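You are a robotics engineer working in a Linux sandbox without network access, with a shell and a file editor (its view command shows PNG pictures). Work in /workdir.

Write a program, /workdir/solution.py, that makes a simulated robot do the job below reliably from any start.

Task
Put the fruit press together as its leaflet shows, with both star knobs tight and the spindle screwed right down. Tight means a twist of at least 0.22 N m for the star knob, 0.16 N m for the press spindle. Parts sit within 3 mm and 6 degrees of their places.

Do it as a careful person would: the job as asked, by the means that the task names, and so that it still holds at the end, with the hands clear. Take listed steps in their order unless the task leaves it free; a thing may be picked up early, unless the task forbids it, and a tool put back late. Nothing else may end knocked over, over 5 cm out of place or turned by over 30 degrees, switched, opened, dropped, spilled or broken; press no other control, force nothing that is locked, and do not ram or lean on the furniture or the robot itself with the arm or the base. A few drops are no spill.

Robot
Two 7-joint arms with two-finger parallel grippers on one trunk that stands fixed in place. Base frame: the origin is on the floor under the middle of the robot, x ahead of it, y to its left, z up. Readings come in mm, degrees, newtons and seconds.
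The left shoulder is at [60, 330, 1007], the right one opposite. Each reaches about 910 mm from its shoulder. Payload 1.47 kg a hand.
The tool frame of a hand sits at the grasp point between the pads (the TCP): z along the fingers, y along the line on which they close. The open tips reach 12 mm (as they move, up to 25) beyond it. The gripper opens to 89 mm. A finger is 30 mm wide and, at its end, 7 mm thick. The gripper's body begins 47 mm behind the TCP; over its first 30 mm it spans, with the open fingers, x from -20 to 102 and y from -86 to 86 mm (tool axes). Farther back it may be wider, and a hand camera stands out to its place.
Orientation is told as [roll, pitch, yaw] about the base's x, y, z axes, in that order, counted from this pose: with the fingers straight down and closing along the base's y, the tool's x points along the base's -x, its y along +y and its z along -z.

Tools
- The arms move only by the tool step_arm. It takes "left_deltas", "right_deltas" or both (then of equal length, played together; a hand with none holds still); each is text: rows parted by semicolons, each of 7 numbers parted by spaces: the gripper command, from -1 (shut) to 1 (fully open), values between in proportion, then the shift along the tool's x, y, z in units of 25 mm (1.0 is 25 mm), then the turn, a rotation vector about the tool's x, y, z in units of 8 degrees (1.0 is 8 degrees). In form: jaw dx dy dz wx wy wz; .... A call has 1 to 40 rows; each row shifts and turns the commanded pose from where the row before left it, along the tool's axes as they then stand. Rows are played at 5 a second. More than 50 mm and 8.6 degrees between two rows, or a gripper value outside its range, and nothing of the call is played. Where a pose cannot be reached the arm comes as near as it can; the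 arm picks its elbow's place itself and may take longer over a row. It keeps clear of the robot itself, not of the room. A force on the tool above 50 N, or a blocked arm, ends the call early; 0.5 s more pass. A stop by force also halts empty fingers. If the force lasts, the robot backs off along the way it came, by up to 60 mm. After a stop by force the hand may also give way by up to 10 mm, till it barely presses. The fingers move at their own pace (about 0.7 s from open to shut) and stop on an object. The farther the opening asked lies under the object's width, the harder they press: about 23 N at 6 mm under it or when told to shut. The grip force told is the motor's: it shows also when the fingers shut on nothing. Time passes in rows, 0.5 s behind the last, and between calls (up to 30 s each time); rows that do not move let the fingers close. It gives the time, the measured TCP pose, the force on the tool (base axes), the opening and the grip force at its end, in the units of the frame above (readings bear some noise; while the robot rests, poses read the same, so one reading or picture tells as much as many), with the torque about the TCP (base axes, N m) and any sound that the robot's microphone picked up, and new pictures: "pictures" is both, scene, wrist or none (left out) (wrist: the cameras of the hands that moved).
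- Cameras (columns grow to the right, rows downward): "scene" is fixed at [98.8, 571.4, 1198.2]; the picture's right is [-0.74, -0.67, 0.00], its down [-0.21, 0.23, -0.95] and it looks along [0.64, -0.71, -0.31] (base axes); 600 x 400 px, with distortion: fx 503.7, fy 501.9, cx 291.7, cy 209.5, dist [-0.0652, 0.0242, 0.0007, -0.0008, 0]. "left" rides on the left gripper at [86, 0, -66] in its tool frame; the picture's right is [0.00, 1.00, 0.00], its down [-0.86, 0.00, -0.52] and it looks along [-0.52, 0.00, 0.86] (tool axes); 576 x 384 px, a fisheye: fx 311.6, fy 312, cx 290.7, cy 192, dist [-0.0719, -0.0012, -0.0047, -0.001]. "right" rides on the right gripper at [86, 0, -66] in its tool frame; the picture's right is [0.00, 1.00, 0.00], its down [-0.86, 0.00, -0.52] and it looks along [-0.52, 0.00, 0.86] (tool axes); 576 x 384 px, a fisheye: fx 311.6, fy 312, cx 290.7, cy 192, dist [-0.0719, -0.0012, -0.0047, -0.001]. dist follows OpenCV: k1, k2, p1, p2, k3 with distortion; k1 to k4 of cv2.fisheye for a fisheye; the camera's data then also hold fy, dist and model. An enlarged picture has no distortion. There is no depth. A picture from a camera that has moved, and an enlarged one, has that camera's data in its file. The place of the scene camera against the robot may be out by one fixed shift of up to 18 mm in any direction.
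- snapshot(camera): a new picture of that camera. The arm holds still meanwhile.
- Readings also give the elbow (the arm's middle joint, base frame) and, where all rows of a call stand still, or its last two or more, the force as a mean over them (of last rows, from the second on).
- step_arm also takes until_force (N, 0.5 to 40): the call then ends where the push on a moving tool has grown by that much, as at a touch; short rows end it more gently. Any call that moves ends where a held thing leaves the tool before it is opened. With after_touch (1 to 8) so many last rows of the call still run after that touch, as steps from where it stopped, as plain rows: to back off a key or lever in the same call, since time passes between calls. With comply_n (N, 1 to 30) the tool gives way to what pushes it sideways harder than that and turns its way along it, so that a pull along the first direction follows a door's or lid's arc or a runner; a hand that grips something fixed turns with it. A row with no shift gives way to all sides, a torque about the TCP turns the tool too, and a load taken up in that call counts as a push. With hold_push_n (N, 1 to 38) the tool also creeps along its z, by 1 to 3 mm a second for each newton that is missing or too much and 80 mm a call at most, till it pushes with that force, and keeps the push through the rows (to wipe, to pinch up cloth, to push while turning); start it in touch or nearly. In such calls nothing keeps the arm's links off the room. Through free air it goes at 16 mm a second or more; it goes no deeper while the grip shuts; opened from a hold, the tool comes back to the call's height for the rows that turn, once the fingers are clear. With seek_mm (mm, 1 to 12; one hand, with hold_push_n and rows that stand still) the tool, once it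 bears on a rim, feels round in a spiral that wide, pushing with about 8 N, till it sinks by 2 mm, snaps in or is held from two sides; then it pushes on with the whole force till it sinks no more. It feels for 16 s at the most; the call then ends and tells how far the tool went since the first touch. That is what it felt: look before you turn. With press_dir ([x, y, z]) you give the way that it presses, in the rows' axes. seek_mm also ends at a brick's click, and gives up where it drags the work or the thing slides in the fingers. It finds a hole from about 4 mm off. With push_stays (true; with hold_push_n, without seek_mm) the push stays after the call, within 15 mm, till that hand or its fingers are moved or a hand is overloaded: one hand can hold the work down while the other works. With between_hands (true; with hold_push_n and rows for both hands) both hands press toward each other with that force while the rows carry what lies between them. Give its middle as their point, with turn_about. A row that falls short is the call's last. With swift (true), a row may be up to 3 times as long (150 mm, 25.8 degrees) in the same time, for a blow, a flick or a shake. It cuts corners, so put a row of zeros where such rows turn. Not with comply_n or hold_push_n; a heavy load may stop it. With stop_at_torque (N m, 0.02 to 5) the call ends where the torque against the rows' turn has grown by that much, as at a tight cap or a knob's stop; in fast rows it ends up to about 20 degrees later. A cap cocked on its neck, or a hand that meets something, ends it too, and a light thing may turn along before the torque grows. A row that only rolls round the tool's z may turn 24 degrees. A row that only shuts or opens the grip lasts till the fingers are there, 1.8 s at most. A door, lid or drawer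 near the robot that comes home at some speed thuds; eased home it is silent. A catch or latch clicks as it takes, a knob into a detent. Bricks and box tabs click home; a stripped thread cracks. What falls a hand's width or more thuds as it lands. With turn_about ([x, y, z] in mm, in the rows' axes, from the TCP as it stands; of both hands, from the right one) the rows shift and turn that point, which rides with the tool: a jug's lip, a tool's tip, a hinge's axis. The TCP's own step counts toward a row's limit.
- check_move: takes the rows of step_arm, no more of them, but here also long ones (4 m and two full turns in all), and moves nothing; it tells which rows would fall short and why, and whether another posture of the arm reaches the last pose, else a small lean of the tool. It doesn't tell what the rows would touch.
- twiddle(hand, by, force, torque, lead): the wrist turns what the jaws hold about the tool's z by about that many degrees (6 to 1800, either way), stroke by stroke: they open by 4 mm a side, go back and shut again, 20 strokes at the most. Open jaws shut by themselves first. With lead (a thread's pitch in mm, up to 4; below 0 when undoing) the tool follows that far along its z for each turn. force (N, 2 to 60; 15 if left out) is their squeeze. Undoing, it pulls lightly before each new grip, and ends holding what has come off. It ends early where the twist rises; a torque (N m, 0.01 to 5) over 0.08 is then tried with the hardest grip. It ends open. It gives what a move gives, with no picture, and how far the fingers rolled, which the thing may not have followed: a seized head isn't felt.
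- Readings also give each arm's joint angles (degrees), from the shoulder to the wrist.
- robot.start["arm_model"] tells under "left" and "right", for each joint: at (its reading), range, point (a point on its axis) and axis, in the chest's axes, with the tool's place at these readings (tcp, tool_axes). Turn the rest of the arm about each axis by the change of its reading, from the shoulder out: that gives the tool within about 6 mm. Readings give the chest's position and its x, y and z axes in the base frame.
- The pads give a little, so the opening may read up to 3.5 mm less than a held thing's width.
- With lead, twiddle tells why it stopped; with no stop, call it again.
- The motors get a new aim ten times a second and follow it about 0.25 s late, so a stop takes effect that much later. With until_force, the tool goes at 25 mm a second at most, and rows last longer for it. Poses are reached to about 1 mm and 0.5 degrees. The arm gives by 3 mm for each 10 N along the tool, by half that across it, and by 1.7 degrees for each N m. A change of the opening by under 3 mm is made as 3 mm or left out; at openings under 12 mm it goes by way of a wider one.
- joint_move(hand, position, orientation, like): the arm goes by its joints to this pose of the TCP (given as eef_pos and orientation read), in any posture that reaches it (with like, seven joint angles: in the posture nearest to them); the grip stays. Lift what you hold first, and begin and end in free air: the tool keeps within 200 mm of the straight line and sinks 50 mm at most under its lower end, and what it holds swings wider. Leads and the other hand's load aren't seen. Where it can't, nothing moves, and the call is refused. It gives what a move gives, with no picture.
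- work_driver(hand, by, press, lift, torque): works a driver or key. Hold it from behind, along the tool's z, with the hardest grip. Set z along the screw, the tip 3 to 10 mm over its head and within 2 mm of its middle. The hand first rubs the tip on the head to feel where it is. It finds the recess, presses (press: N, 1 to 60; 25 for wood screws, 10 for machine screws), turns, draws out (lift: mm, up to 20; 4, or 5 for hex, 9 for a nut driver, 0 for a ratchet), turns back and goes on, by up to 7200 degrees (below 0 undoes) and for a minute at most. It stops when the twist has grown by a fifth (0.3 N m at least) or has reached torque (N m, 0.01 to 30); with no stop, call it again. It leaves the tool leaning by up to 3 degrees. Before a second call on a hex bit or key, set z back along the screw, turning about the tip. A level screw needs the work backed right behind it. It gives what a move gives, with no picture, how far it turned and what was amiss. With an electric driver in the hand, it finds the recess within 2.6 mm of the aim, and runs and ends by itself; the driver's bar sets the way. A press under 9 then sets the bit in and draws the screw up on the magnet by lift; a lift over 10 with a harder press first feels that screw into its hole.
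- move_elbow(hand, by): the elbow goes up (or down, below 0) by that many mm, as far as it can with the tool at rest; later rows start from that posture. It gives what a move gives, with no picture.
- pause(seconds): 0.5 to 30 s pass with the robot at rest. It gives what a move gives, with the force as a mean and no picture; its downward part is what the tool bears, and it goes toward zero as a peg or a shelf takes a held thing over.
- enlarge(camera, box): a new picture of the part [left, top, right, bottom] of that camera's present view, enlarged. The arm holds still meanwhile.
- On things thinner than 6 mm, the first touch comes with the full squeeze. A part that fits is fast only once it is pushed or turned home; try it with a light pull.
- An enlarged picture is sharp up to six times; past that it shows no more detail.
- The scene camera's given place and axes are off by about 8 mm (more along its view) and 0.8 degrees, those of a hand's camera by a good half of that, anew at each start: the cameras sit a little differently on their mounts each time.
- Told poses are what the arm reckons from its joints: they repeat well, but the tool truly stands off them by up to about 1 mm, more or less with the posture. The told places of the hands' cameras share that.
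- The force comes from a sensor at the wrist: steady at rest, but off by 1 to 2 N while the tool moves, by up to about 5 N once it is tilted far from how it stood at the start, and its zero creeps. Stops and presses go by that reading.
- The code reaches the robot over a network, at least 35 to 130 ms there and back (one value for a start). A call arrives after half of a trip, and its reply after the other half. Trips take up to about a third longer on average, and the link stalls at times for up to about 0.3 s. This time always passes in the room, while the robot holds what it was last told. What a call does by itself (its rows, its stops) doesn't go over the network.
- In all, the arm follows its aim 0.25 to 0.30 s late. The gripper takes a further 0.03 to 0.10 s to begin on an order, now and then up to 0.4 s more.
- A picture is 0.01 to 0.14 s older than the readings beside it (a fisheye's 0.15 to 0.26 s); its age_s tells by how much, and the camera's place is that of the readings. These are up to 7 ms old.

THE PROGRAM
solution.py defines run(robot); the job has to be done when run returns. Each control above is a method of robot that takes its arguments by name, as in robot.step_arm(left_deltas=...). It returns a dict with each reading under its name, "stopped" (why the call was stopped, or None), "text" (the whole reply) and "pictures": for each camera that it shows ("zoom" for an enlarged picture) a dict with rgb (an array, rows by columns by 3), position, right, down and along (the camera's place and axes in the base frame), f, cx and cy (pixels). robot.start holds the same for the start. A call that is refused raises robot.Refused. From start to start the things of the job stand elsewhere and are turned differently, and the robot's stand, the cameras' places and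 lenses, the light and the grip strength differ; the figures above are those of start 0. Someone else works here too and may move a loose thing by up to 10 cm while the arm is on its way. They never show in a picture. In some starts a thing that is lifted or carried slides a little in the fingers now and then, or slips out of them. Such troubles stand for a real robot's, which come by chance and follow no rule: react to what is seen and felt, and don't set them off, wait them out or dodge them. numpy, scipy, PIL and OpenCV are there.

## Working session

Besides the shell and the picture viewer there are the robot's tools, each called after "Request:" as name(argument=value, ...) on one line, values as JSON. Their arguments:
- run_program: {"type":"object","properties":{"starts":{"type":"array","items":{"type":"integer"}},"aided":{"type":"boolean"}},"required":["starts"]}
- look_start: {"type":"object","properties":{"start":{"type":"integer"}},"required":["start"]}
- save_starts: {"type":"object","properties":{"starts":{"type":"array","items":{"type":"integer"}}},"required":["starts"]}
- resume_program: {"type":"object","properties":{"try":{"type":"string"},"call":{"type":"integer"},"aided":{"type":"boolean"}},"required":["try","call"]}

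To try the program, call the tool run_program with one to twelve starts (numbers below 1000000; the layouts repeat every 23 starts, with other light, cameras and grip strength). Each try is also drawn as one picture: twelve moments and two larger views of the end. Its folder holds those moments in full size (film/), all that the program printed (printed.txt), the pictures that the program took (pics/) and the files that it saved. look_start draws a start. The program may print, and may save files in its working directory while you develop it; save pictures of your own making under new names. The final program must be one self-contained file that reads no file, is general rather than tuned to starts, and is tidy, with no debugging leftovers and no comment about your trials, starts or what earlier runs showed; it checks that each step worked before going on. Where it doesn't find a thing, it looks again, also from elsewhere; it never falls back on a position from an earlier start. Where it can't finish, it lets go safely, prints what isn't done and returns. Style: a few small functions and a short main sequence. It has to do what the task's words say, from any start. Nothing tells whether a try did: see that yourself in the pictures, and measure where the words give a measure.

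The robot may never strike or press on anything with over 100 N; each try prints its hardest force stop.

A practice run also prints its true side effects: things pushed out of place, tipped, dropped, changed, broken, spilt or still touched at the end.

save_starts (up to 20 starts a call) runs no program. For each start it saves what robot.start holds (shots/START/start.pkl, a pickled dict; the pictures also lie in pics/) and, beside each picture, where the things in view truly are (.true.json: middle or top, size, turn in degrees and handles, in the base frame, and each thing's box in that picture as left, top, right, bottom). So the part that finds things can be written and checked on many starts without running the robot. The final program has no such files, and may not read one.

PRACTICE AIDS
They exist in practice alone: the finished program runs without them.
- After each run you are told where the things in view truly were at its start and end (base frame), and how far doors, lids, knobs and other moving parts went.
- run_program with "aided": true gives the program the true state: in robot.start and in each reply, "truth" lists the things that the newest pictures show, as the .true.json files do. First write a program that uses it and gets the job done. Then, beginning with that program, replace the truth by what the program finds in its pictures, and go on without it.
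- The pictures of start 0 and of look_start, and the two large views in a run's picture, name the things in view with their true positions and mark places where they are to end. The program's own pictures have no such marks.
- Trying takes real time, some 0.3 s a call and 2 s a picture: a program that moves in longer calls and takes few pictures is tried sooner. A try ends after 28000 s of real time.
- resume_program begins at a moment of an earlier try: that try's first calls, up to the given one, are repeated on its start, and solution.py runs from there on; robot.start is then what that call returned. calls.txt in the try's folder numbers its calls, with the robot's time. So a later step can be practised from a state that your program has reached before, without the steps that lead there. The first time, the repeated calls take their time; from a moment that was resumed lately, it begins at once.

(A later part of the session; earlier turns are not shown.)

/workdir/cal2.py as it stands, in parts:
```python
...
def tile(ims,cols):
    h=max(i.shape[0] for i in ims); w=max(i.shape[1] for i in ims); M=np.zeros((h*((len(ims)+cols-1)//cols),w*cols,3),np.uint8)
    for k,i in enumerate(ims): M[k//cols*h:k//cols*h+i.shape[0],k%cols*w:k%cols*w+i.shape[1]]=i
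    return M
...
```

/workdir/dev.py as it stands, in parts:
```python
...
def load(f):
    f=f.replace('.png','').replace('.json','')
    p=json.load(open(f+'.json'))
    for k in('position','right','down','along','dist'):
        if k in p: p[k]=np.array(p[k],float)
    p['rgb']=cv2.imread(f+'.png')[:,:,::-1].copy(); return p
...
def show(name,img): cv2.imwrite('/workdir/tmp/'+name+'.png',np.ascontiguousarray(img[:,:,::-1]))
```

Request:
run_program(starts=[0,1,3,4,5,6], aided=true)

```text
start 0: the program ran to its end; ended at 46 s after 34 calls; force stops 0; side effects: none; picture: runs/010_start0/film.png
truly, at the start (base frame, mm): basket stave middle [634.0, 200.0, 796.0], turned -90.0 degrees; basket stave middle [634.0, 162.0, 796.0], turned -90.0 degrees; basket stave middle [634.0, 124.0, 796.0], turned -90.0 degrees; basket stave middle [634.0, 86.0, 796.0], turned -90.0 degrees; basket stave middle [634.0, 48.0, 796.0], turned -90.0 degrees; basket stave middle [634.0, 10.0, 796.0], turned -90.0 degrees; basket stave middle [706.0, 200.0, 796.0], turned -90.0 degrees; basket stave middle [706.0, 162.0, 796.0], turned -90.0 degrees; basket stave middle [706.0, 124.0, 796.0], turned -90.0 degrees; basket stave middle [706.0, 86.0, 796.0], turned -90.0 degrees; basket stave middle [706.0, 48.0, 796.0], turned -90.0 degrees; basket stave middle [706.0, 10.0, 796.0], turned -90.0 degrees; basket hoop middle [765.0, -576.0, 749.0], turned 96.0 degrees; pressing plate middle [857.0, 110.0, 782.0], turned -90.0 degrees; press crossbeam middle [540.0, -156.0, 754.0], turned 87.0 degrees; spacer sleeve middle [614.0, -167.0, 770.0], turned 116.0 degrees
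truly, at the end (base frame, mm): basket stave middle [634.0, 200.0, 796.0], turned -90.0 degrees; basket stave middle [634.0, 162.0, 796.0], turned -90.0 degrees; basket stave middle [634.0, 124.0, 796.0], turned -90.0 degrees; basket stave middle [634.0, 86.0, 796.0], turned -90.0 degrees; basket stave middle [634.0, 48.0, 796.0], turned -90.0 degrees; basket stave middle [634.0, 10.0, 796.0], turned -90.0 degrees; basket stave middle [706.0, 200.0, 796.0], turned -90.0 degrees; basket stave middle [706.0, 162.0, 796.0], turned -90.0 degrees; basket stave middle [706.0, 124.0, 796.0], turned -90.0 degrees; basket stave middle [706.0, 86.0, 796.0], turned -90.0 degrees; basket stave middle [706.0, 48.0, 796.0], turned -90.0 degrees; basket stave middle [706.0, 10.0, 796.0], turned -90.0 degrees; basket hoop middle [765.0, -576.0, 749.0], turned 96.0 degrees; pressing plate middle [857.0, 110.0, 782.0], turned -90.0 degrees; press crossbeam middle [540.0, -156.0, 754.0], turned 87.0 degrees; spacer sleeve middle [614.0, -167.0, 770.0], turned 116.0 degrees
: [634.0, 10.0, 796.0], 'size': [24.0, 10.0, 100.0], 'yaw': -90.0, 'tilt': 0, 'foot_top_z': [746.0, 846.0]}, {'name': 'basket stave', 'centre': [706.0, 200.0, 796.0], 'size': [24.0, 10.0, 100.0], 'yaw': -90.0, 'tilt': 0, 'foot_top_z': [746.0, 846.0]}, {'name': 'basket stave', 'centre': [706.0, 162.0, 796.0], 'size': [24.0, 10.0, 100.0], 'yaw': -90.0, 'tilt': 0, 'foot_top_z': [746.0, 846.0]}, {'name': 'basket stave', 'centre': [706.0, 124.0, 796.0], 'size': [24.0, 10.0, 100.0], 'yaw': -90.0, 'tilt': 0, 'foot_top_z': [746.0, 846.0]}, {'name': 'basket stave', 'centre': [706.0, 86.0, 796.0], 'size': [24.0, 10.0, 100.0], 'yaw': -90.0, 'tilt': 0, 'foot_top_z': [746.0, 846.0]}, {'name': 'basket stave', 'centre': [706.0, 48.0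, 796.0], 'size': [24.0, 10.0, 100.0], 'yaw': -90.0, 'tilt': 0, 'foot_top_z': [746.0, 846.0]}, {'name': 'basket stave', 'centre': [706.0, 10.0, 796.0], 'size': [24.0, 10.0, 100.0], 'yaw': -90.0, 'tilt': 0, 'foot_top_z': [746.0, 846.0]}, {'name': 'basket hoop', 'centre': [765.0, -576.0, 749.0], 'size': [142.0, 142.0, 18.0], 'yaw': 96.0, 'tilt': 0, 'foot_top_z': [740.0, 758.0]}, {'name': 'pressing plate', 'centre': [857.0, 110.0, 782.0], 'size': [106.0, 106.0, 85.0], 'yaw': -90.0, 'tilt': 0, 'foot_top_z': [740.0, 825.0], 'handles': [[857.0, 110.0, 808.0]]}, {'name': 'press crossbeam', 'centre': [540.0, -156.0, 754.0], 'size': [280.0, 36.0, 28.0], 'yaw': 87.0, 'tilt': 0, 'foot_top_z': [740.0, 768.0]}, {'name': 'spacer sleeve', 'centre': [614.0, -167.0, 770.0], 'size': [22.0, 21.0, 60.0], 'yaw': 116.0, 'tilt': 0, 'foot_top_z': [740.0, 800.0]}], 'pictures': {}} 0.8761398792266846
left 0 62 0 [ 607. -106.  957.]
left -60 40 80 [ 673.  -77. 1000.]
time: 46.1
left_eef_pos: [399.6, 449.8, 1079.2]
left_orientation: [-0.2, 31.3, 179.7]
left_wrist_force: [0.1, 0.1, -0.7]
left_wrist_torque: [-0.06, -0.03, -0.03]
left_width: 0.0
left_grasp_force: 16.4
left_joint angles: [-135.4, 74.2, 138.5, 143.6, -52.0, 72.7, 21.2]
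left_elbow: [-109.1, 545.2, 1125.0]
right_eef_pos: [400.8, -450.2, 1080.2]
right_orientation: [0.2, 30.9, -179.9]
right_wrist_force: [0.4, 0.4, -1.1]
right_wrist_torque: [-0.05, -0.03, -0.04]
right_width: 0.0
right_grasp_force: 18.7
right_joint angles: [-107.2, 55.3, 133.6, 122.5, 125.0, -74.5, -144.7]
right_elbow: [31.1, -551.9, 1203.0]
left joints allow a turn about the tool's z of: [210.0, -180.0]
chest position: [-0.0, 0.1, 1007.0]
chest axes: [[1.0, 0.0001, 0.0], [-0.0001, 1.0, 0.0], [0.0, 0.0, 1.0]]
real 88.8955626487732 1798222093.15422

start 1: the program ran to its end; ended at 45 s after 34 calls; force stops 0; side effects: none; picture: runs/010_start1/film.png
truly, at the start (base frame, mm): basket stave middle [634.0, 300.0, 796.0], turned -90.0 degrees; basket stave middle [634.0, 262.0, 796.0], turned -90.0 degrees; basket stave middle [634.0, 224.0, 796.0], turned -90.0 degrees; basket stave middle [634.0, 186.0, 796.0], turned -90.0 degrees; basket stave middle [634.0, 148.0, 796.0], turned -90.0 degrees; basket stave middle [634.0, 110.0, 796.0], turned -90.0 degrees; basket stave middle [706.0, 300.0, 796.0], turned -90.0 degrees; basket stave middle [706.0, 262.0, 796.0], turned -90.0 degrees; basket stave middle [706.0, 224.0, 796.0], turned -90.0 degrees; basket stave middle [706.0, 186.0, 796.0], turned -90.0 degrees; basket stave middle [706.0, 148.0, 796.0], turned -90.0 degrees; basket stave middle [706.0, 110.0, 796.0], turned -90.0 degrees; basket hoop middle [804.0, -349.0, 749.0], turned 16.0 degrees; pressing plate middle [908.0, 213.0, 782.0], turned -119.0 degrees; press crossbeam middle [562.0, -51.0, 754.0], turned -95.0 degrees; spacer sleeve middle [598.0, 395.0, 770.0], turned 135.0 degrees
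truly, at the end (base frame, mm): basket stave middle [634.0, 300.0, 796.0], turned -90.0 degrees; basket stave middle [634.0, 262.0, 796.0], turned -90.0 degrees; basket stave middle [634.0, 224.0, 796.0], turned -90.0 degrees; basket stave middle [634.0, 186.0, 796.0], turned -90.0 degrees; basket stave middle [634.0, 148.0, 796.0], turned -90.0 degrees; basket stave middle [634.0, 110.0, 796.0], turned -90.0 degrees; basket stave middle [706.0, 300.0, 796.0], turned -90.0 degrees; basket stave middle [706.0, 262.0, 796.0], turned -90.0 degrees; basket stave middle [706.0, 224.0, 796.0], turned -90.0 degrees; basket stave middle [706.0, 186.0, 796.0], turned -90.0 degrees; basket stave middle [706.0, 148.0, 796.0], turned -90.0 degrees; basket stave middle [706.0, 110.0, 796.0], turned -90.0 degrees; basket hoop middle [804.0, -349.0, 749.0], turned 16.0 degrees; pressing plate middle [908.0, 213.0, 782.0], turned -119.0 degrees; press crossbeam middle [562.0, -51.0, 754.0], turned -95.0 degrees; spacer sleeve middle [598.0, 395.0, 770.0], turned 135.0 degrees
[634.0, 110.0, 796.0], 'size': [24.0, 10.0, 100.0], 'yaw': -90.0, 'tilt': 0, 'foot_top_z': [746.0, 846.0]}, {'name': 'basket stave', 'centre': [706.0, 300.0, 796.0], 'size': [24.0, 10.0, 100.0], 'yaw': -90.0, 'tilt': 0, 'foot_top_z': [746.0, 846.0]}, {'name': 'basket stave', 'centre': [706.0, 262.0, 796.0], 'size': [24.0, 10.0, 100.0], 'yaw': -90.0, 'tilt': 0, 'foot_top_z': [746.0, 846.0]}, {'name': 'basket stave', 'centre': [706.0, 224.0, 796.0], 'size': [24.0, 10.0, 100.0], 'yaw': -90.0, 'tilt': 0, 'foot_top_z': [746.0, 846.0]}, {'name': 'basket stave', 'centre': [706.0, 186.0, 796.0], 'size': [24.0, 10.0, 100.0], 'yaw': -90.0, 'tilt': 0, 'foot_top_z': [746.0, 846.0]}, {'name': 'basket stave', 'centre': [706.0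, 148.0, 796.0], 'size': [24.0, 10.0, 100.0], 'yaw': -90.0, 'tilt': 0, 'foot_top_z': [746.0, 846.0]}, {'name': 'basket stave', 'centre': [706.0, 110.0, 796.0], 'size': [24.0, 10.0, 100.0], 'yaw': -90.0, 'tilt': 0, 'foot_top_z': [746.0, 846.0]}, {'name': 'basket hoop', 'centre': [804.0, -349.0, 749.0], 'size': [142.0, 142.0, 18.0], 'yaw': 16.0, 'tilt': 0, 'foot_top_z': [740.0, 758.0]}, {'name': 'pressing plate', 'centre': [908.0, 213.0, 782.0], 'size': [106.0, 106.0, 85.0], 'yaw': -119.0, 'tilt': 0, 'foot_top_z': [740.0, 825.0], 'handles': [[908.0, 213.0, 808.0]]}, {'name': 'press crossbeam', 'centre': [562.0, -51.0, 754.0], 'size': [280.0, 36.0, 28.0], 'yaw': -95.0, 'tilt': 0, 'foot_top_z': [740.0, 768.0]}, {'name': 'spacer sleeve', 'centre': [598.0, 395.0, 770.0], 'size': [22.0, 21.0, 60.0], 'yaw': 135.0, 'tilt': 0, 'foot_top_z': [740.0, 800.0]}], 'pictures': {}} 0.7739980220794678
left 0 62 0 [598. -18. 957.]
left -60 40 30 [ 704.  -10. 1000.]
time: 44.9
left_eef_pos: [398.8, 449.3, 1080.6]
left_orientation: [-0.3, 31.1, 180.0]
left_wrist_force: [-2.0, 0.5, 1.7]
left_wrist_torque: [-0.07, -0.12, -0.03]
left_width: 0.0
left_grasp_force: 21.1
left_joint angles: [-136.8, 72.8, 139.0, 143.6, -50.6, 71.8, 20.7]
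left_elbow: [-112.1, 539.0, 1131.0]
right_eef_pos: [399.9, -450.3, 1079.2]
right_orientation: [-0.4, 31.1, 179.8]
right_wrist_force: [-0.4, -1.3, 1.1]
right_wrist_torque: [0.18, 0.04, 0.11]
right_width: 0.0
right_grasp_force: 16.8
right_joint angles: [-106.3, 56.8, 133.8, 122.9, 124.2, -75.3, -143.8]
right_elbow: [33.0, -556.9, 1198.0]
left joints allow a turn about the tool's z of: [210.0, -180.0]
chest position: [-0.0, 0.0, 1007.0]
chest axes: [[1.0, 0.0001, 0.0], [-0.0001, 1.0, 0.0], [0.0, 0.0, 1.0]]
real 84.55528211593628 1798222135.9721303

start 3: the program ran to its end; ended at 48 s after 34 calls; force stops 0; side effects: none; picture: runs/010_start3/film.png
truly, at the start (base frame, mm): basket stave middle [634.0, 250.0, 796.0], turned -90.0 degrees; basket stave middle [634.0, 212.0, 796.0], turned -90.0 degrees; basket stave middle [634.0, 174.0, 796.0], turned -90.0 degrees; basket stave middle [634.0, 136.0, 796.0], turned -90.0 degrees; basket stave middle [634.0, 98.0, 796.0], turned -90.0 degrees; basket stave middle [634.0, 60.0, 796.0], turned -90.0 degrees; basket stave middle [706.0, 250.0, 796.0], turned -90.0 degrees; basket stave middle [706.0, 212.0, 796.0], turned -90.0 degrees; basket stave middle [706.0, 174.0, 796.0], turned -90.0 degrees; basket stave middle [706.0, 136.0, 796.0], turned -90.0 degrees; basket stave middle [706.0, 98.0, 796.0], turned -90.0 degrees; basket stave middle [706.0, 60.0, 796.0], turned -90.0 degrees; basket hoop middle [807.0, -453.0, 749.0], turned -77.0 degrees; pressing plate middle [823.0, 153.0, 782.0], turned 9.0 degrees; press crossbeam middle [549.0, -123.0, 754.0], turned -69.0 degrees; spacer sleeve middle [528.0, 58.0, 770.0], turned 164.0 degrees
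truly, at the end (base frame, mm): basket stave middle [634.0, 250.0, 796.0], turned -90.0 degrees; basket stave middle [634.0, 212.0, 796.0], turned -90.0 degrees; basket stave middle [634.0, 174.0, 796.0], turned -90.0 degrees; basket stave middle [634.0, 136.0, 796.0], turned -90.0 degrees; basket stave middle [634.0, 98.0, 796.0], turned -90.0 degrees; basket stave middle [634.0, 60.0, 796.0], turned -90.0 degrees; basket stave middle [706.0, 250.0, 796.0], turned -90.0 degrees; basket stave middle [706.0, 212.0, 796.0], turned -90.0 degrees; basket stave middle [706.0, 174.0, 796.0], turned -90.0 degrees; basket stave middle [706.0, 136.0, 796.0], turned -90.0 degrees; basket stave middle [706.0, 98.0, 796.0], turned -90.0 degrees; basket stave middle [706.0, 60.0, 796.0], turned -90.0 degrees; basket hoop middle [807.0, -453.0, 749.0], turned -77.0 degrees; pressing plate middle [823.0, 153.0, 782.0], turned 9.0 degrees; press crossbeam middle [549.0, -123.0, 754.0], turned -69.0 degrees; spacer sleeve middle [528.0, 58.0, 770.0], turned 164.0 degrees
centre': [634.0, 60.0, 796.0], 'size': [24.0, 10.0, 100.0], 'yaw': -90.0, 'tilt': 0, 'foot_top_z': [746.0, 846.0]}, {'name': 'basket stave', 'centre': [706.0, 250.0, 796.0], 'size': [24.0, 10.0, 100.0], 'yaw': -90.0, 'tilt': 0, 'foot_top_z': [746.0, 846.0]}, {'name': 'basket stave', 'centre': [706.0, 212.0, 796.0], 'size': [24.0, 10.0, 100.0], 'yaw': -90.0, 'tilt': 0, 'foot_top_z': [746.0, 846.0]}, {'name': 'basket stave', 'centre': [706.0, 174.0, 796.0], 'size': [24.0, 10.0, 100.0], 'yaw': -90.0, 'tilt': 0, 'foot_top_z': [746.0, 846.0]}, {'name': 'basket stave', 'centre': [706.0, 136.0, 796.0], 'size': [24.0, 10.0, 100.0], 'yaw': -90.0, 'tilt': 0, 'foot_top_z': [746.0, 846.0]}, {'name': 'basket stave', 'centre': [706.0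, 98.0, 796.0], 'size': [24.0, 10.0, 100.0], 'yaw': -90.0, 'tilt': 0, 'foot_top_z': [746.0, 846.0]}, {'name': 'basket stave', 'centre': [706.0, 60.0, 796.0], 'size': [24.0, 10.0, 100.0], 'yaw': -90.0, 'tilt': 0, 'foot_top_z': [746.0, 846.0]}, {'name': 'basket hoop', 'centre': [807.0, -453.0, 749.0], 'size': [142.0, 142.0, 18.0], 'yaw': -77.0, 'tilt': 0, 'foot_top_z': [740.0, 758.0]}, {'name': 'pressing plate', 'centre': [823.0, 153.0, 782.0], 'size': [106.0, 106.0, 85.0], 'yaw': 9.0, 'tilt': 0, 'foot_top_z': [740.0, 825.0], 'handles': [[823.0, 153.0, 808.0]]}, {'name': 'press crossbeam', 'centre': [549.0, -123.0, 754.0], 'size': [280.0, 36.0, 28.0], 'yaw': -69.0, 'tilt': 0, 'foot_top_z': [740.0, 768.0]}, {'name': 'spacer sleeve', 'centre': [528.0, 58.0, 770.0], 'size': [22.0, 21.0, 60.0], 'yaw': 164.0, 'tilt': 0, 'foot_top_z': [740.0, 800.0]}], 'pictures': {}} 0.7910969257354736
left 0 62 0 [603. -62. 957.]
left -60 40 50 [ 692.  -47. 1000.]
time: 47.7
left_eef_pos: [397.3, 449.0, 1078.8]
left_orientation: [0.3, 31.3, -179.5]
left_wrist_force: [0.0, 0.0, 0.0]
left_wrist_torque: [0.01, 0.04, 0.02]
left_width: 0.0
left_grasp_force: 23.2
left_joint angles: [-136.0, 74.3, 138.7, 144.0, -51.5, 72.6, 21.6]
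left_elbow: [-110.9, 543.0, 1124.0]
right_eef_pos: [399.4, -450.2, 1079.8]
right_orientation: [0.2, 31.0, 180.0]
right_wrist_force: [0.1, 0.3, 0.4]
right_wrist_torque: [-0.04, 0.06, -0.02]
right_width: 0.0
right_grasp_force: 19.3
right_joint angles: [-103.6, 59.2, 134.3, 123.6, 121.6, -78.2, -141.3]
right_elbow: [42.1, -565.0, 1189.0]
left joints allow a turn about the tool's z of: [210.0, -180.0]
chest position: [-0.1, -0.0, 1007.2]
chest axes: [[1.0, 0.0001, 0.0], [-0.0001, 1.0, 0.0], [0.0, 0.0, 1.0]]
real 92.48921823501587 1798222093.2940407

start 4: the program ran to its end; ended at 47 s after 34 calls; force stops 0; side effects: none; picture: runs/010_start4/film.png
truly, at the start (base frame, mm): basket stave middle [634.0, 350.0, 796.0], turned -90.0 degrees; basket stave middle [634.0, 312.0, 796.0], turned -90.0 degrees; basket stave middle [634.0, 274.0, 796.0], turned -90.0 degrees; basket stave middle [634.0, 236.0, 796.0], turned -90.0 degrees; basket stave middle [634.0, 198.0, 796.0], turned -90.0 degrees; basket stave middle [634.0, 160.0, 796.0], turned -90.0 degrees; basket stave middle [706.0, 350.0, 796.0], turned -90.0 degrees; basket stave middle [706.0, 312.0, 796.0], turned -90.0 degrees; basket stave middle [706.0, 274.0, 796.0], turned -90.0 degrees; basket stave middle [706.0, 236.0, 796.0], turned -90.0 degrees; basket stave middle [706.0, 198.0, 796.0], turned -90.0 degrees; basket stave middle [706.0, 160.0, 796.0], turned -90.0 degrees; basket hoop middle [759.0, -332.0, 749.0], turned 90.0 degrees; pressing plate middle [942.0, 233.0, 782.0], turned 14.0 degrees; press crossbeam middle [569.0, 16.0, 754.0], turned -94.0 degrees; spacer sleeve middle [839.0, 155.0, 770.0], turned 68.0 degrees
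truly, at the end (base frame, mm): basket stave middle [634.0, 350.0, 796.0], turned -90.0 degrees; basket stave middle [634.0, 312.0, 796.0], turned -90.0 degrees; basket stave middle [634.0, 274.0, 796.0], turned -90.0 degrees; basket stave middle [634.0, 236.0, 796.0], turned -90.0 degrees; basket stave middle [634.0, 198.0, 796.0], turned -90.0 degrees; basket stave middle [634.0, 160.0, 796.0], turned -90.0 degrees; basket stave middle [706.0, 350.0, 796.0], turned -90.0 degrees; basket stave middle [706.0, 312.0, 796.0], turned -90.0 degrees; basket stave middle [706.0, 274.0, 796.0], turned -90.0 degrees; basket stave middle [706.0, 236.0, 796.0], turned -90.0 degrees; basket stave middle [706.0, 198.0, 796.0], turned -90.0 degrees; basket stave middle [706.0, 160.0, 796.0], turned -90.0 degrees; basket hoop middle [759.0, -332.0, 749.0], turned 90.0 degrees; pressing plate middle [942.0, 233.0, 782.0], turned 14.0 degrees; press crossbeam middle [569.0, 16.0, 754.0], turned -94.0 degrees; spacer sleeve middle [839.0, 155.0, 770.0], turned 68.0 degrees
 stave', 'centre': [634.0, 160.0, 796.0], 'size': [24.0, 10.0, 100.0], 'yaw': -90.0, 'tilt': 0, 'foot_top_z': [746.0, 846.0]}, {'name': 'basket stave', 'centre': [706.0, 350.0, 796.0], 'size': [24.0, 10.0, 100.0], 'yaw': -90.0, 'tilt': 0, 'foot_top_z': [746.0, 846.0]}, {'name': 'basket stave', 'centre': [706.0, 312.0, 796.0], 'size': [24.0, 10.0, 100.0], 'yaw': -90.0, 'tilt': 0, 'foot_top_z': [746.0, 846.0]}, {'name': 'basket stave', 'centre': [706.0, 274.0, 796.0], 'size': [24.0, 10.0, 100.0], 'yaw': -90.0, 'tilt': 0, 'foot_top_z': [746.0, 846.0]}, {'name': 'basket stave', 'centre': [706.0, 236.0, 796.0], 'size': [24.0, 10.0, 100.0], 'yaw': -90.0, 'tilt': 0, 'foot_top_z': [746.0, 846.0]}, {'name': 'basket stave',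 'centre': [706.0, 198.0, 796.0], 'size': [24.0, 10.0, 100.0], 'yaw': -90.0, 'tilt': 0, 'foot_top_z': [746.0, 846.0]}, {'name': 'basket stave', 'centre': [706.0, 160.0, 796.0], 'size': [24.0, 10.0, 100.0], 'yaw': -90.0, 'tilt': 0, 'foot_top_z': [746.0, 846.0]}, {'name': 'basket hoop', 'centre': [759.0, -332.0, 749.0], 'size': [142.0, 142.0, 18.0], 'yaw': 90.0, 'tilt': 0, 'foot_top_z': [740.0, 758.0]}, {'name': 'pressing plate', 'centre': [942.0, 233.0, 782.0], 'size': [106.0, 106.0, 85.0], 'yaw': 14.0, 'tilt': 0, 'foot_top_z': [740.0, 825.0], 'handles': [[942.0, 233.0, 808.0]]}, {'name': 'press crossbeam', 'centre': [569.0, 16.0, 754.0], 'size': [280.0, 36.0, 28.0], 'yaw': -94.0, 'tilt': 0, 'foot_top_z': [740.0, 768.0]}, {'name': 'spacer sleeve', 'centre': [839.0, 155.0, 770.0], 'size': [22.0, 21.0, 60.0], 'yaw': 68.0, 'tilt': 0, 'foot_top_z': [740.0, 800.0]}], 'pictures': {}} 0.6316847801208496
left 0 62 0 [594.  25. 957.]
left -60 40 0 [ 725.   24. 1000.]
time: 47.2
left_eef_pos: [399.8, 448.9, 1081.4]
left_orientation: [-0.2, 31.0, -179.9]
left_wrist_force: [0.5, 0.0, -0.3]
left_wrist_torque: [0.0, 0.05, 0.0]
left_width: 0.0
left_grasp_force: 17.6
left_joint angles: [-136.2, 72.8, 139.0, 143.3, -50.8, 72.2, 21.0]
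left_elbow: [-110.0, 541.0, 1131.0]
right_eef_pos: [400.6, -450.4, 1078.5]
right_orientation: [-0.5, 30.9, 179.7]
right_wrist_force: [0.1, -0.1, -0.1]
right_wrist_torque: [0.03, 0.05, 0.02]
right_width: 0.0
right_grasp_force: 16.6
right_joint angles: [129.0, 47.9, -162.8, 145.2, 36.2, 59.8, -49.1]
right_elbow: [-44.0, -176.9, 1241.0]
left joints allow a turn about the tool's z of: [210.0, -180.0]
chest position: [-0.1, 0.1, 1007.0]
chest axes: [[1.0, 0.0, 0.0], [0.0, 1.0, 0.0], [0.0, 0.0, 1.0]]
real 85.1835310459137 1798222139.2269468

start 5: the program ran to its end; ended at 43 s after 34 calls; force stops 0; side effects: none; picture: runs/010_start5/film.png
truly, at the start (base frame, mm): basket stave middle [634.0, 200.0, 796.0], turned -90.0 degrees; basket stave middle [634.0, 162.0, 796.0], turned -90.0 degrees; basket stave middle [634.0, 124.0, 796.0], turned -90.0 degrees; basket stave middle [634.0, 86.0, 796.0], turned -90.0 degrees; basket stave middle [634.0, 48.0, 796.0], turned -90.0 degrees; basket stave middle [634.0, 10.0, 796.0], turned -90.0 degrees; basket stave middle [706.0, 200.0, 796.0], turned -90.0 degrees; basket stave middle [706.0, 162.0, 796.0], turned -90.0 degrees; basket stave middle [706.0, 124.0, 796.0], turned -90.0 degrees; basket stave middle [706.0, 86.0, 796.0], turned -90.0 degrees; basket stave middle [706.0, 48.0, 796.0], turned -90.0 degrees; basket stave middle [706.0, 10.0, 796.0], turned -90.0 degrees; basket hoop middle [814.0, -456.0, 749.0], turned 159.0 degrees; pressing plate middle [559.0, 158.0, 782.0], turned 1.0 degrees; press crossbeam middle [562.0, -266.0, 754.0], turned -90.0 degrees; spacer sleeve middle [769.0, -1.0, 770.0], turned 56.0 degrees
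truly, at the end (base frame, mm): basket stave middle [634.0, 200.0, 796.0], turned -90.0 degrees; basket stave middle [634.0, 162.0, 796.0], turned -90.0 degrees; basket stave middle [634.0, 124.0, 796.0], turned -90.0 degrees; basket stave middle [634.0, 86.0, 796.0], turned -90.0 degrees; basket stave middle [634.0, 48.0, 796.0], turned -90.0 degrees; basket stave middle [634.0, 10.0, 796.0], turned -90.0 degrees; basket stave middle [706.0, 200.0, 796.0], turned -90.0 degrees; basket stave middle [706.0, 162.0, 796.0], turned -90.0 degrees; basket stave middle [706.0, 124.0, 796.0], turned -90.0 degrees; basket stave middle [706.0, 86.0, 796.0], turned -90.0 degrees; basket stave middle [706.0, 48.0, 796.0], turned -90.0 degrees; basket stave middle [706.0, 10.0, 796.0], turned -90.0 degrees; basket hoop middle [814.0, -456.0, 749.0], turned 159.0 degrees; pressing plate middle [559.0, 158.0, 782.0], turned 1.0 degrees; press crossbeam middle [562.0, -266.0, 754.0], turned -90.0 degrees; spacer sleeve middle [769.0, -1.0, 770.0], turned 56.0 degrees
re': [634.0, 10.0, 796.0], 'size': [24.0, 10.0, 100.0], 'yaw': -90.0, 'tilt': 0, 'foot_top_z': [746.0, 846.0]}, {'name': 'basket stave', 'centre': [706.0, 200.0, 796.0], 'size': [24.0, 10.0, 100.0], 'yaw': -90.0, 'tilt': 0, 'foot_top_z': [746.0, 846.0]}, {'name': 'basket stave', 'centre': [706.0, 162.0, 796.0], 'size': [24.0, 10.0, 100.0], 'yaw': -90.0, 'tilt': 0, 'foot_top_z': [746.0, 846.0]}, {'name': 'basket stave', 'centre': [706.0, 124.0, 796.0], 'size': [24.0, 10.0, 100.0], 'yaw': -90.0, 'tilt': 0, 'foot_top_z': [746.0, 846.0]}, {'name': 'basket stave', 'centre': [706.0, 86.0, 796.0], 'size': [24.0, 10.0, 100.0], 'yaw': -90.0, 'tilt': 0, 'foot_top_z': [746.0, 846.0]}, {'name': 'basket stave', 'centre': [706.0, 48.0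, 796.0], 'size': [24.0, 10.0, 100.0], 'yaw': -90.0, 'tilt': 0, 'foot_top_z': [746.0, 846.0]}, {'name': 'basket stave', 'centre': [706.0, 10.0, 796.0], 'size': [24.0, 10.0, 100.0], 'yaw': -90.0, 'tilt': 0, 'foot_top_z': [746.0, 846.0]}, {'name': 'basket hoop', 'centre': [814.0, -456.0, 749.0], 'size': [142.0, 142.0, 18.0], 'yaw': 159.0, 'tilt': 0, 'foot_top_z': [740.0, 758.0]}, {'name': 'pressing plate', 'centre': [559.0, 158.0, 782.0], 'size': [106.0, 106.0, 85.0], 'yaw': 1.0, 'tilt': 0, 'foot_top_z': [740.0, 825.0], 'handles': [[559.0, 158.0, 808.0]]}, {'name': 'press crossbeam', 'centre': [562.0, -266.0, 754.0], 'size': [280.0, 36.0, 28.0], 'yaw': -90.0, 'tilt': 0, 'foot_top_z': [740.0, 768.0]}, {'name': 'spacer sleeve', 'centre': [769.0, -1.0, 770.0], 'size': [22.0, 21.0, 60.0], 'yaw': 56.0, 'tilt': 0, 'foot_top_z': [740.0, 800.0]}], 'pictures': {}} 0.934931755065918
left 0 62 0 [ 607. -106.  957.]
left -60 40 80 [ 673.  -77. 1000.]
time: 43.4
left_eef_pos: [400.1, 450.1, 1078.4]
left_orientation: [0.2, 31.1, 179.9]
left_wrist_force: [-0.3, -1.6, -0.6]
left_wrist_torque: [0.18, -0.08, 0.12]
left_width: 0.0
left_grasp_force: 22.6
left_joint angles: [-135.9, 73.6, 138.2, 143.5, -51.3, 72.2, 20.8]
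left_elbow: [-110.0, 542.9, 1126.9]
right_eef_pos: [399.3, -448.9, 1080.6]
right_orientation: [0.4, 31.2, 179.8]
right_wrist_force: [0.5, 0.3, -0.3]
right_wrist_torque: [-0.04, 0.05, -0.01]
right_width: 0.0
right_grasp_force: 19.4
right_joint angles: [-106.5, 56.3, 134.3, 123.3, 123.9, -75.4, -142.9]
right_elbow: [33.0, -555.0, 1200.0]
left joints allow a turn about the tool's z of: [210.0, -180.0]
chest position: [-0.1, -0.1, 1007.0]
chest axes: [[1.0, 0.0001, 0.0], [-0.0001, 1.0, 0.0], [0.0, 0.0, 1.0]]
real 88.28966903686523 1798222093.1412735

start 6: the program ran to its end; ended at 45 s after 34 calls; force stops 0; side effects: none; picture: runs/010_start6/film.png
truly, at the start (base frame, mm): basket stave middle [634.0, 300.0, 796.0], turned -90.0 degrees; basket stave middle [634.0, 262.0, 796.0], turned -90.0 degrees; basket stave middle [634.0, 224.0, 796.0], turned -90.0 degrees; basket stave middle [634.0, 186.0, 796.0], turned -90.0 degrees; basket stave middle [634.0, 148.0, 796.0], turned -90.0 degrees; basket stave middle [634.0, 110.0, 796.0], turned -90.0 degrees; basket stave middle [706.0, 300.0, 796.0], turned -90.0 degrees; basket stave middle [706.0, 262.0, 796.0], turned -90.0 degrees; basket stave middle [706.0, 224.0, 796.0], turned -90.0 degrees; basket stave middle [706.0, 186.0, 796.0], turned -90.0 degrees; basket stave middle [706.0, 148.0, 796.0], turned -90.0 degrees; basket stave middle [706.0, 110.0, 796.0], turned -90.0 degrees; basket hoop middle [826.0, -373.0, 749.0], turned 92.0 degrees; pressing plate middle [841.0, 192.0, 782.0], turned 172.0 degrees; press crossbeam middle [580.0, -88.0, 754.0], turned -89.0 degrees; spacer sleeve middle [504.0, -33.0, 770.0], turned 27.0 degrees
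truly, at the end (base frame, mm): basket stave middle [634.0, 300.0, 796.0], turned -90.0 degrees; basket stave middle [634.0, 262.0, 796.0], turned -90.0 degrees; basket stave middle [634.0, 224.0, 796.0], turned -90.0 degrees; basket stave middle [634.0, 186.0, 796.0], turned -90.0 degrees; basket stave middle [634.0, 148.0, 796.0], turned -90.0 degrees; basket stave middle [634.0, 110.0, 796.0], turned -90.0 degrees; basket stave middle [706.0, 300.0, 796.0], turned -90.0 degrees; basket stave middle [706.0, 262.0, 796.0], turned -90.0 degrees; basket stave middle [706.0, 224.0, 796.0], turned -90.0 degrees; basket stave middle [706.0, 186.0, 796.0], turned -90.0 degrees; basket stave middle [706.0, 148.0, 796.0], turned -90.0 degrees; basket stave middle [706.0, 110.0, 796.0], turned -90.0 degrees; basket hoop middle [826.0, -373.0, 749.0], turned 92.0 degrees; pressing plate middle [841.0, 192.0, 782.0], turned 172.0 degrees; press crossbeam middle [580.0, -88.0, 754.0], turned -89.0 degrees; spacer sleeve middle [504.0, -33.0, 770.0], turned 27.0 degrees
': [634.0, 110.0, 796.0], 'size': [24.0, 10.0, 100.0], 'yaw': -90.0, 'tilt': 0, 'foot_top_z': [746.0, 846.0]}, {'name': 'basket stave', 'centre': [706.0, 300.0, 796.0], 'size': [24.0, 10.0, 100.0], 'yaw': -90.0, 'tilt': 0, 'foot_top_z': [746.0, 846.0]}, {'name': 'basket stave', 'centre': [706.0, 262.0, 796.0], 'size': [24.0, 10.0, 100.0], 'yaw': -90.0, 'tilt': 0, 'foot_top_z': [746.0, 846.0]}, {'name': 'basket stave', 'centre': [706.0, 224.0, 796.0], 'size': [24.0, 10.0, 100.0], 'yaw': -90.0, 'tilt': 0, 'foot_top_z': [746.0, 846.0]}, {'name': 'basket stave', 'centre': [706.0, 186.0, 796.0], 'size': [24.0, 10.0, 100.0], 'yaw': -90.0, 'tilt': 0, 'foot_top_z': [746.0, 846.0]}, {'name': 'basket stave', 'centre': [706.0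, 148.0, 796.0], 'size': [24.0, 10.0, 100.0], 'yaw': -90.0, 'tilt': 0, 'foot_top_z': [746.0, 846.0]}, {'name': 'basket stave', 'centre': [706.0, 110.0, 796.0], 'size': [24.0, 10.0, 100.0], 'yaw': -90.0, 'tilt': 0, 'foot_top_z': [746.0, 846.0]}, {'name': 'basket hoop', 'centre': [826.0, -373.0, 749.0], 'size': [142.0, 142.0, 18.0], 'yaw': 92.0, 'tilt': 0, 'foot_top_z': [740.0, 758.0]}, {'name': 'pressing plate', 'centre': [841.0, 192.0, 782.0], 'size': [106.0, 106.0, 85.0], 'yaw': 172.0, 'tilt': 0, 'foot_top_z': [740.0, 825.0], 'handles': [[841.0, 192.0, 808.0]]}, {'name': 'press crossbeam', 'centre': [580.0, -88.0, 754.0], 'size': [280.0, 36.0, 28.0], 'yaw': -89.0, 'tilt': 0, 'foot_top_z': [740.0, 768.0]}, {'name': 'spacer sleeve', 'centre': [504.0, -33.0, 770.0], 'size': [22.0, 21.0, 60.0], 'yaw': 27.0, 'tilt': 0, 'foot_top_z': [740.0, 800.0]}], 'pictures': {}} 0.7491123676300049
left 0 62 0 [598. -18. 957.]
left -60 40 20 [ 712.  -15. 1000.]
time: 44.6
left_eef_pos: [399.2, 450.2, 1080.9]
left_orientation: [0.0, 30.8, -179.7]
left_wrist_force: [-0.7, 0.2, -0.3]
left_wrist_torque: [-0.02, -0.06, -0.03]
left_width: 0.0
left_grasp_force: 18.9
left_joint angles: [-136.9, 72.4, 138.9, 143.2, -50.1, 71.8, 20.5]
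left_elbow: [-111.1, 538.1, 1133.0]
right_eef_pos: [399.2, -449.4, 1081.9]
right_orientation: [0.0, 31.0, 179.7]
right_wrist_force: [0.0, 0.1, 0.0]
right_wrist_torque: [-0.02, 0.01, -0.01]
right_width: 0.0
right_grasp_force: 18.2
right_joint angles: [-106.6, 56.1, 134.1, 122.6, 124.6, -75.4, -143.7]
right_elbow: [32.9, -553.9, 1201.1]
left joints allow a turn about the tool's z of: [210.0, -180.0]
chest position: [0.1, -0.1, 1007.2]
chest axes: [[1.0, 0.0001, 0.0], [-0.0001, 1.0, 0.0], [0.0, 0.0, 1.0]]
real 87.7958812713623 1798222087.9620528
```

```bash
cd /workdir; cut -c1-900 runs/010_start1/printed.txt | head -12; cat > t1.py <<'E'
import pickle,dev,numpy as np
for s in (0,4):
    D=pickle.load(open(f'runs/010_start{s}/log.pkl','rb'))
    for l in D['log']:
        h=l['hand'];r=l['read'];print(h,r['time'],r[h+'_eef_pos'],r[h+'_joint angles'],r[h+'_elbow'])
E
python3 t1.py
```

```text
yc -100 12
right 0 12 30 [ 733.  -97. 1009.]
right 60 40 0 [ 711. -173. 1000.]
{'stopped': None, 'text': 'right hand would fall short: row 2 (row 2: the arm is stretched; short by 220.0 mm and 0.0 degrees; no clear posture reaches the last pose from here)', 'right hand would fall short': 'row 2 (row 2: the arm is stretched; short by 220.0 mm and 0.0 degrees; no clear posture reaches the last pose from here)', 'truth': [{'name': 'basket stave', 'centre': [634.0, 300.0, 796.0], 'size': [24.0, 10.0, 100.0], 'yaw': -90.0, 'tilt': 0, 'foot_top_z': [746.0, 846.0]}, {'name': 'basket stave', 'centre': [634.0, 262.0, 796.0], 'size': [24.0, 10.0, 100.0], 'yaw': -90.0, 'tilt': 0, 'foot_top_z': [746.0, 846.0]}, {'name': 'basket stave', 'centre': [634.0, 224.0, 796.0], 'size': [24.0, 10.0, 100.0], 'yaw': -90.0, 'tilt': 0, 'foot_top_z': [746.0, 846.0]}, {'name': 'basket stave', 'centre': [634.0, 186.0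, 796.0], 'size': [24.0, 10.0, 100.0], 'yaw': -90.0, 'tilt': 0, 'foot_top_z': [
right 0 62 0 [ 582. -149.  957.]
right -60 40 0 [ 669.  -52. 1000.]
the right arm did not get through (it fell short)
time: 21.6
left_eef_pos: [403.4, 227.1, 1085.4]
left_orientation: [0.0, -0.1, -0.1]
left_wrist_force: [-0.1, 0.0, -0.1]
left_wrist_torque: [0.01, -0.02, 0.0]
right 4.6 [659.9, -560.0, 1079.6] [-28.4, 11.1, 4.6, 96.1, 16.0, 45.0, -32.5] [157.0, -376.9, 1284.9]
right 6.9 [659.4, -339.7, 1080.1] [-13.5, 1.2, 12.5, 109.3, 0.7, 38.3, -1.8] [118.0, -332.0, 1299.0]
right 9.0 [659.9, -119.9, 1080.3] [3.0, 10.2, 21.1, 97.7, -21.8, 45.5, 34.7] [158.9, -306.0, 1286.9]
right 10.9 [762.8, -192.2, 1009.1] [2.0, 46.3, 20.0, 47.8, -15.6, 75.9, 5.8] [305.1, -304.1, 1174.1]
right 13.6 [701.2, -270.9, 1000.5] [-46.5, 36.6, 54.5, 88.0, 10.8, 55.5, -77.8] [227.9, -445.0, 1224.1]
right 16.1 [576.2, -229.2, 956.4] [-60.6, 49.3, 92.8, 147.3, 43.0, -58.7, -68.1] [214.2, -496.0, 1200.0]
right 19.2 [660.9, -157.0, 994.3] [15.0, 62.4, 57.4, 42.2, 88.8, -89.4, -90.2] [312.0, -216.9, 1118.0]
left 26.8 [659.5, 540.1, 1080.2] [-28.3, 9.6, 6.5, 98.1, 14.4, 44.2, -29.8] [151.2, 372.0, 1286.9]
left 28.8 [659.8, 319.7, 1080.5] [-13.5, 1.3, 14.8, 109.1, -1.4, 38.5, 1.9] [118.9, 330.0, 1299.0]
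left 30.9 [659.7, 99.6, 1080.2] [3.8, 12.0, 22.8, 95.5, -23.8, 46.8, 37.2] [166.8, 302.0, 1283.8]
left 33.1 [613.7, -111.8, 1008.4] [23.2, 44.5, 30.4, 53.8, -23.0, 74.2, 9.2] [268.1, 212.0, 1184.0]
left 35.8 [594.0, -176.7, 1001.0] [50.9, 50.7, 8.5, 46.7, -46.8, 77.1, 85.8] [217.9, 123.2, 1151.9]
left 38.5 [606.5, -105.7, 956.1] [16.5, 28.7, 21.6, 95.3, -151.7, 4.9, 141.5] [230.8, 259.0, 1240.0]
left 42.2 [673.1, -77.4, 1000.7] [-3.8, 73.8, 88.1, 46.4, -43.9, 76.6, -56.2] [345.0, 296.0, 1087.2]
right 4.6 [660.2, -560.3, 1079.9] [-28.3, 11.3, 4.5, 95.6, 16.0, 45.5, -32.5] [158.3, -377.9, 1284.2]
right 6.7 [659.1, -338.8, 1079.9] [-13.3, 1.0, 12.4, 109.7, 0.2, 37.8, -1.1] [117.9, -331.9, 1299.0]
right 8.6 [659.8, -120.5, 1079.8] [2.9, 10.0, 21.2, 98.2, -22.1, 45.0, 34.7] [158.0, -305.8, 1286.8]
right 10.3 [713.6, -54.6, 1008.6] [10.3, 44.3, 24.8, 52.5, -18.3, 74.3, 7.1] [290.9, -265.0, 1183.0]
right 12.7 [715.5, -123.7, 1000.8] [-28.0, 47.8, 56.4, 73.3, -0.7, 59.9, -70.4] [289.1, -403.1, 1182.0]
right 15.2 [585.4, -109.3, 955.9] [-38.7, 31.2, 75.7, 141.6, 33.8, -45.2, -48.1] [219.0, -392.0, 1251.0]
right 19.4 [665.8, -4.4, 1001.1] [81.4, 69.9, -87.9, 70.9, 39.4, 68.0, 52.0] [153.1, -65.0, 1106.1]
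left 27.3 [660.1, 540.2, 1079.6] [-27.6, 9.6, 5.8, 98.0, 14.9, 44.2, -30.4] [152.0, 372.0, 1287.1]
left 29.3 [660.2, 319.4, 1080.8] [-12.7, 1.4, 14.0, 108.9, -1.9, 38.6, 2.6] [120.0, 330.1, 1299.0]
left 31.2 [660.2, 99.9, 1080.3] [4.5, 11.9, 22.0, 95.6, -23.8, 46.7, 37.4] [165.7, 302.0, 1283.9]
left 33.8 [680.0, -23.8, 1008.3] [16.5, 45.9, 27.4, 50.4, -20.8, 75.1, 7.8] [285.9, 238.0, 1176.9]
left 36.5 [660.8, -86.6, 1000.4] [43.4, 49.1, 5.5, 49.5, -44.7, 76.1, 86.1] [241.8, 150.8, 1160.0]
left 39.1 [593.8, 25.5, 955.8] [5.2, 13.1, 24.1, 115.2, -170.6, 9.2, 165.6] [170.9, 298.1, 1281.9]
left 43.1 [724.3, 23.5, 1000.8] [-14.4, 74.0, 89.3, 49.1, -44.8, 76.2, -55.8] [345.8, 349.2, 1086.8]
```

```bash
cd /workdir; cat > t2.py <<'E'
import pickle,dev,numpy as np,cv2
from cal2 import tile
D=pickle.load(open(f'runs/010_start4/log.pkl','rb'))
ims=[cv2.resize(l['pic']['rgb'],None,fx=.62,fy=.62,interpolation=cv2.INTER_AREA) for l in D['log']]
dev.show('m',tile([ims[i] for i in (7,8,9,2,1,0,3,4,5,6,10,12)],4))
E
python3 t2.py
```

```text
(no output)
```

View /workdir/tmp/m.png

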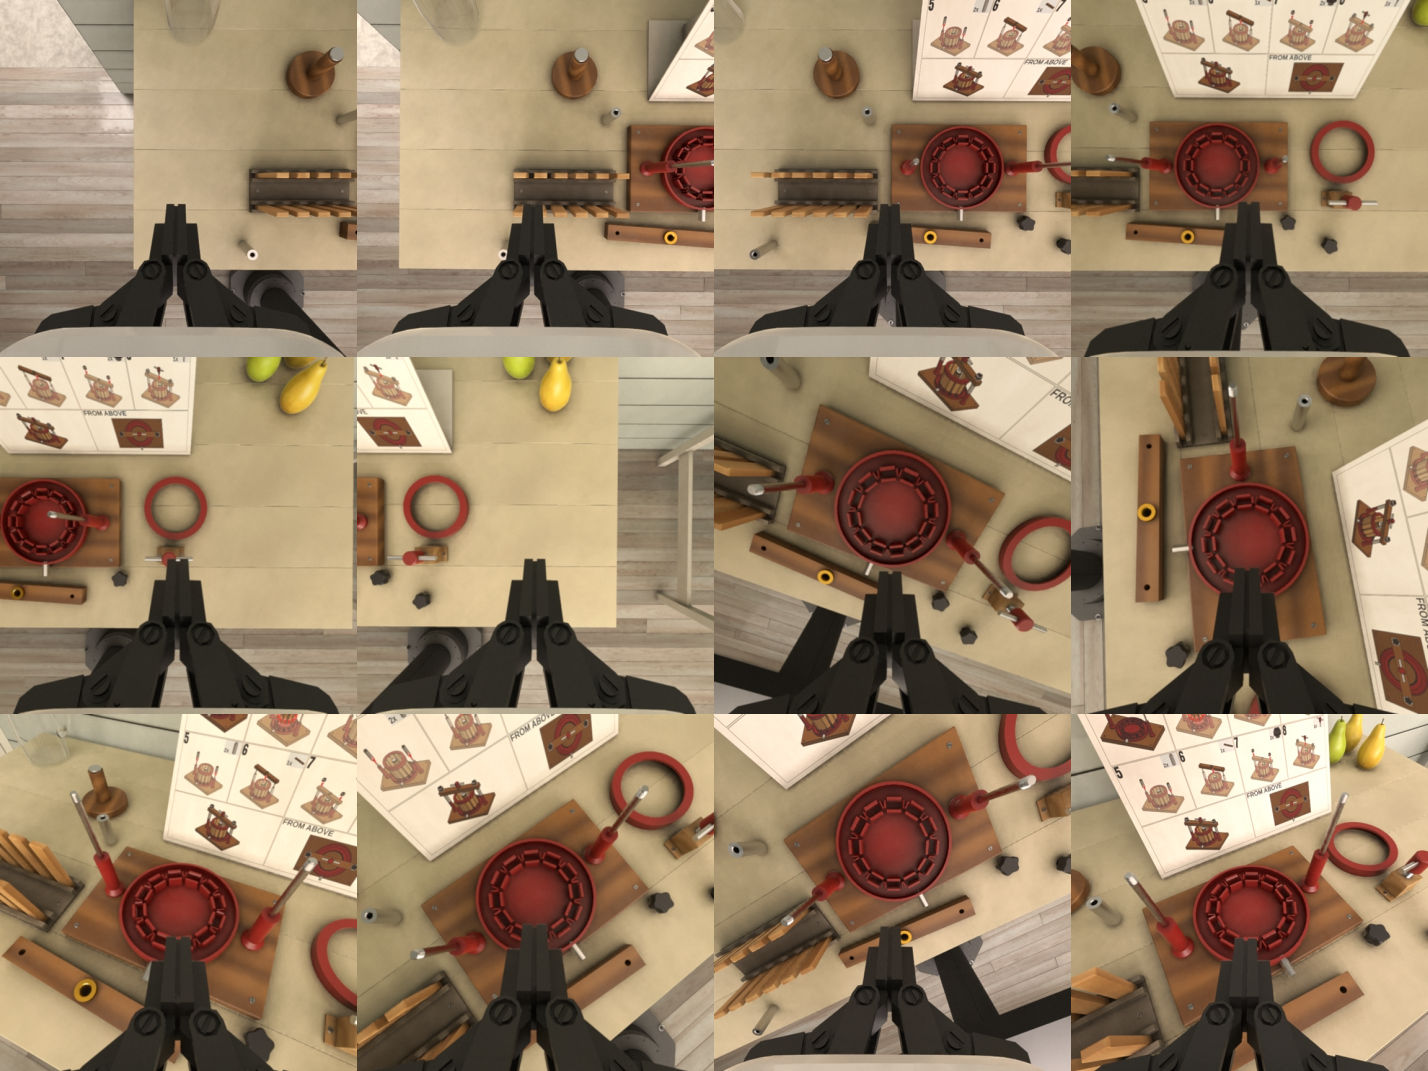

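```bash
cd /workdir; cat > t2.py <<'E'
import pickle,dev,numpy as np,cv2
from cal2 import tile
ims=[]
for s in (0,1,3,5,6):
    D=pickle.load(open(f'runs/010_start{s}/log.pkl','rb'))
    ims.append([cv2.resize(D['log'][i]['pic']['rgb'][:450],None,fx=.62,fy=.62,interpolation=cv2.INTER_AREA) for i in (9,1)])
dev.show('m',tile([a for p in ims for a in p],4))
E
python3 t2.py
```

```text
(no output)
```

View /workdir/tmp/m.png

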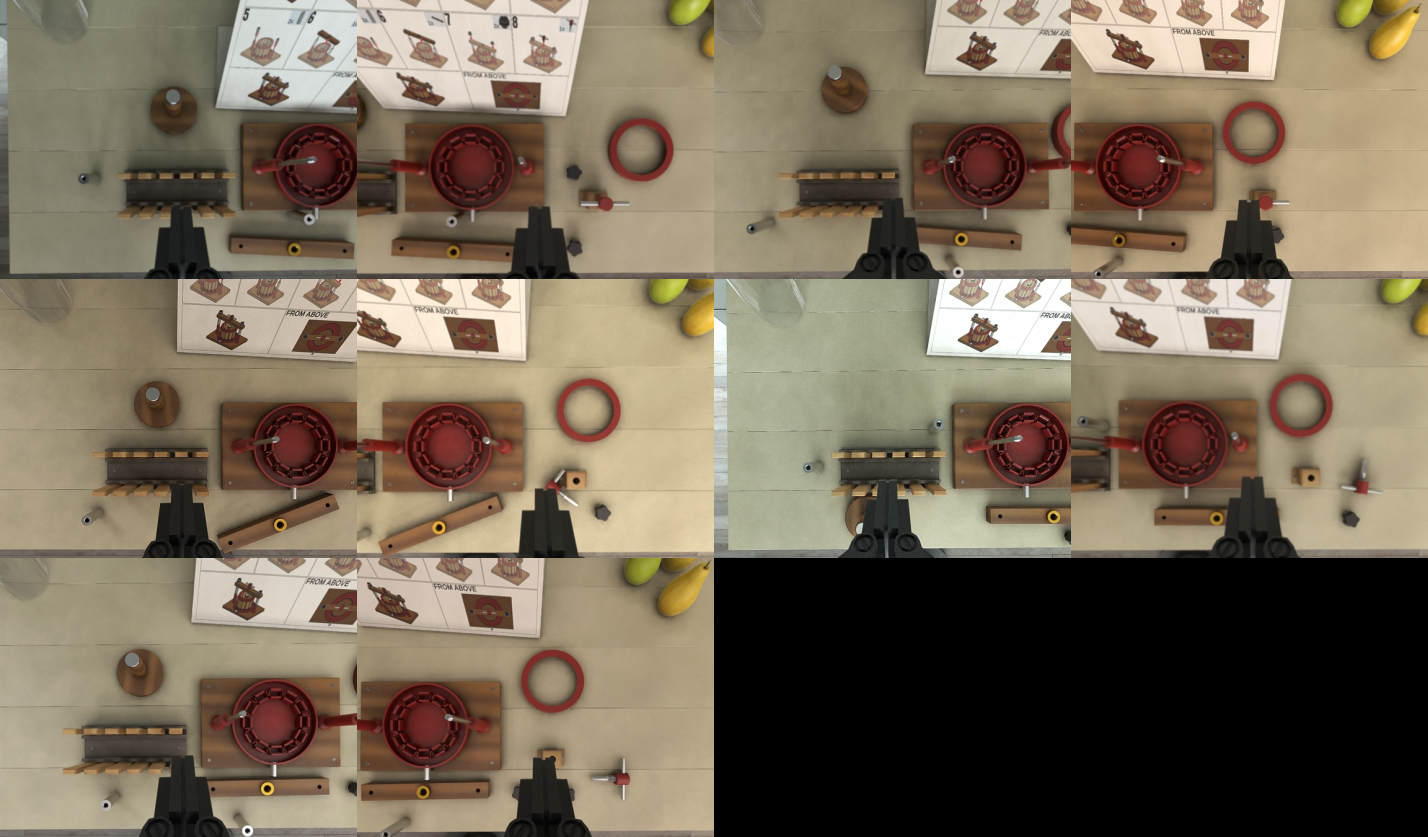

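```bash
cd /workdir; cat > t3.py <<'E'
import pickle,dev,numpy as np,cv2
from cal2 import tile
D=pickle.load(open(f'runs/010_start3/log.pkl','rb'))
L=pickle.load(open('runs/004_start2/log.pkl','rb'))
g=lambda im:(255*(im/255.)**.7).astype(np.uint8)
a=cv2.resize(g(D['log'][5]['pic']['rgb'][130:480,60:520]),None,fx=2,fy=2,interpolation=cv2.INTER_CUBIC)
dev.show('m',np.hstack([a[:576],g(L[1]['pic']['rgb'])]))
E
python3 t3.py
```

```text
(no output)
```

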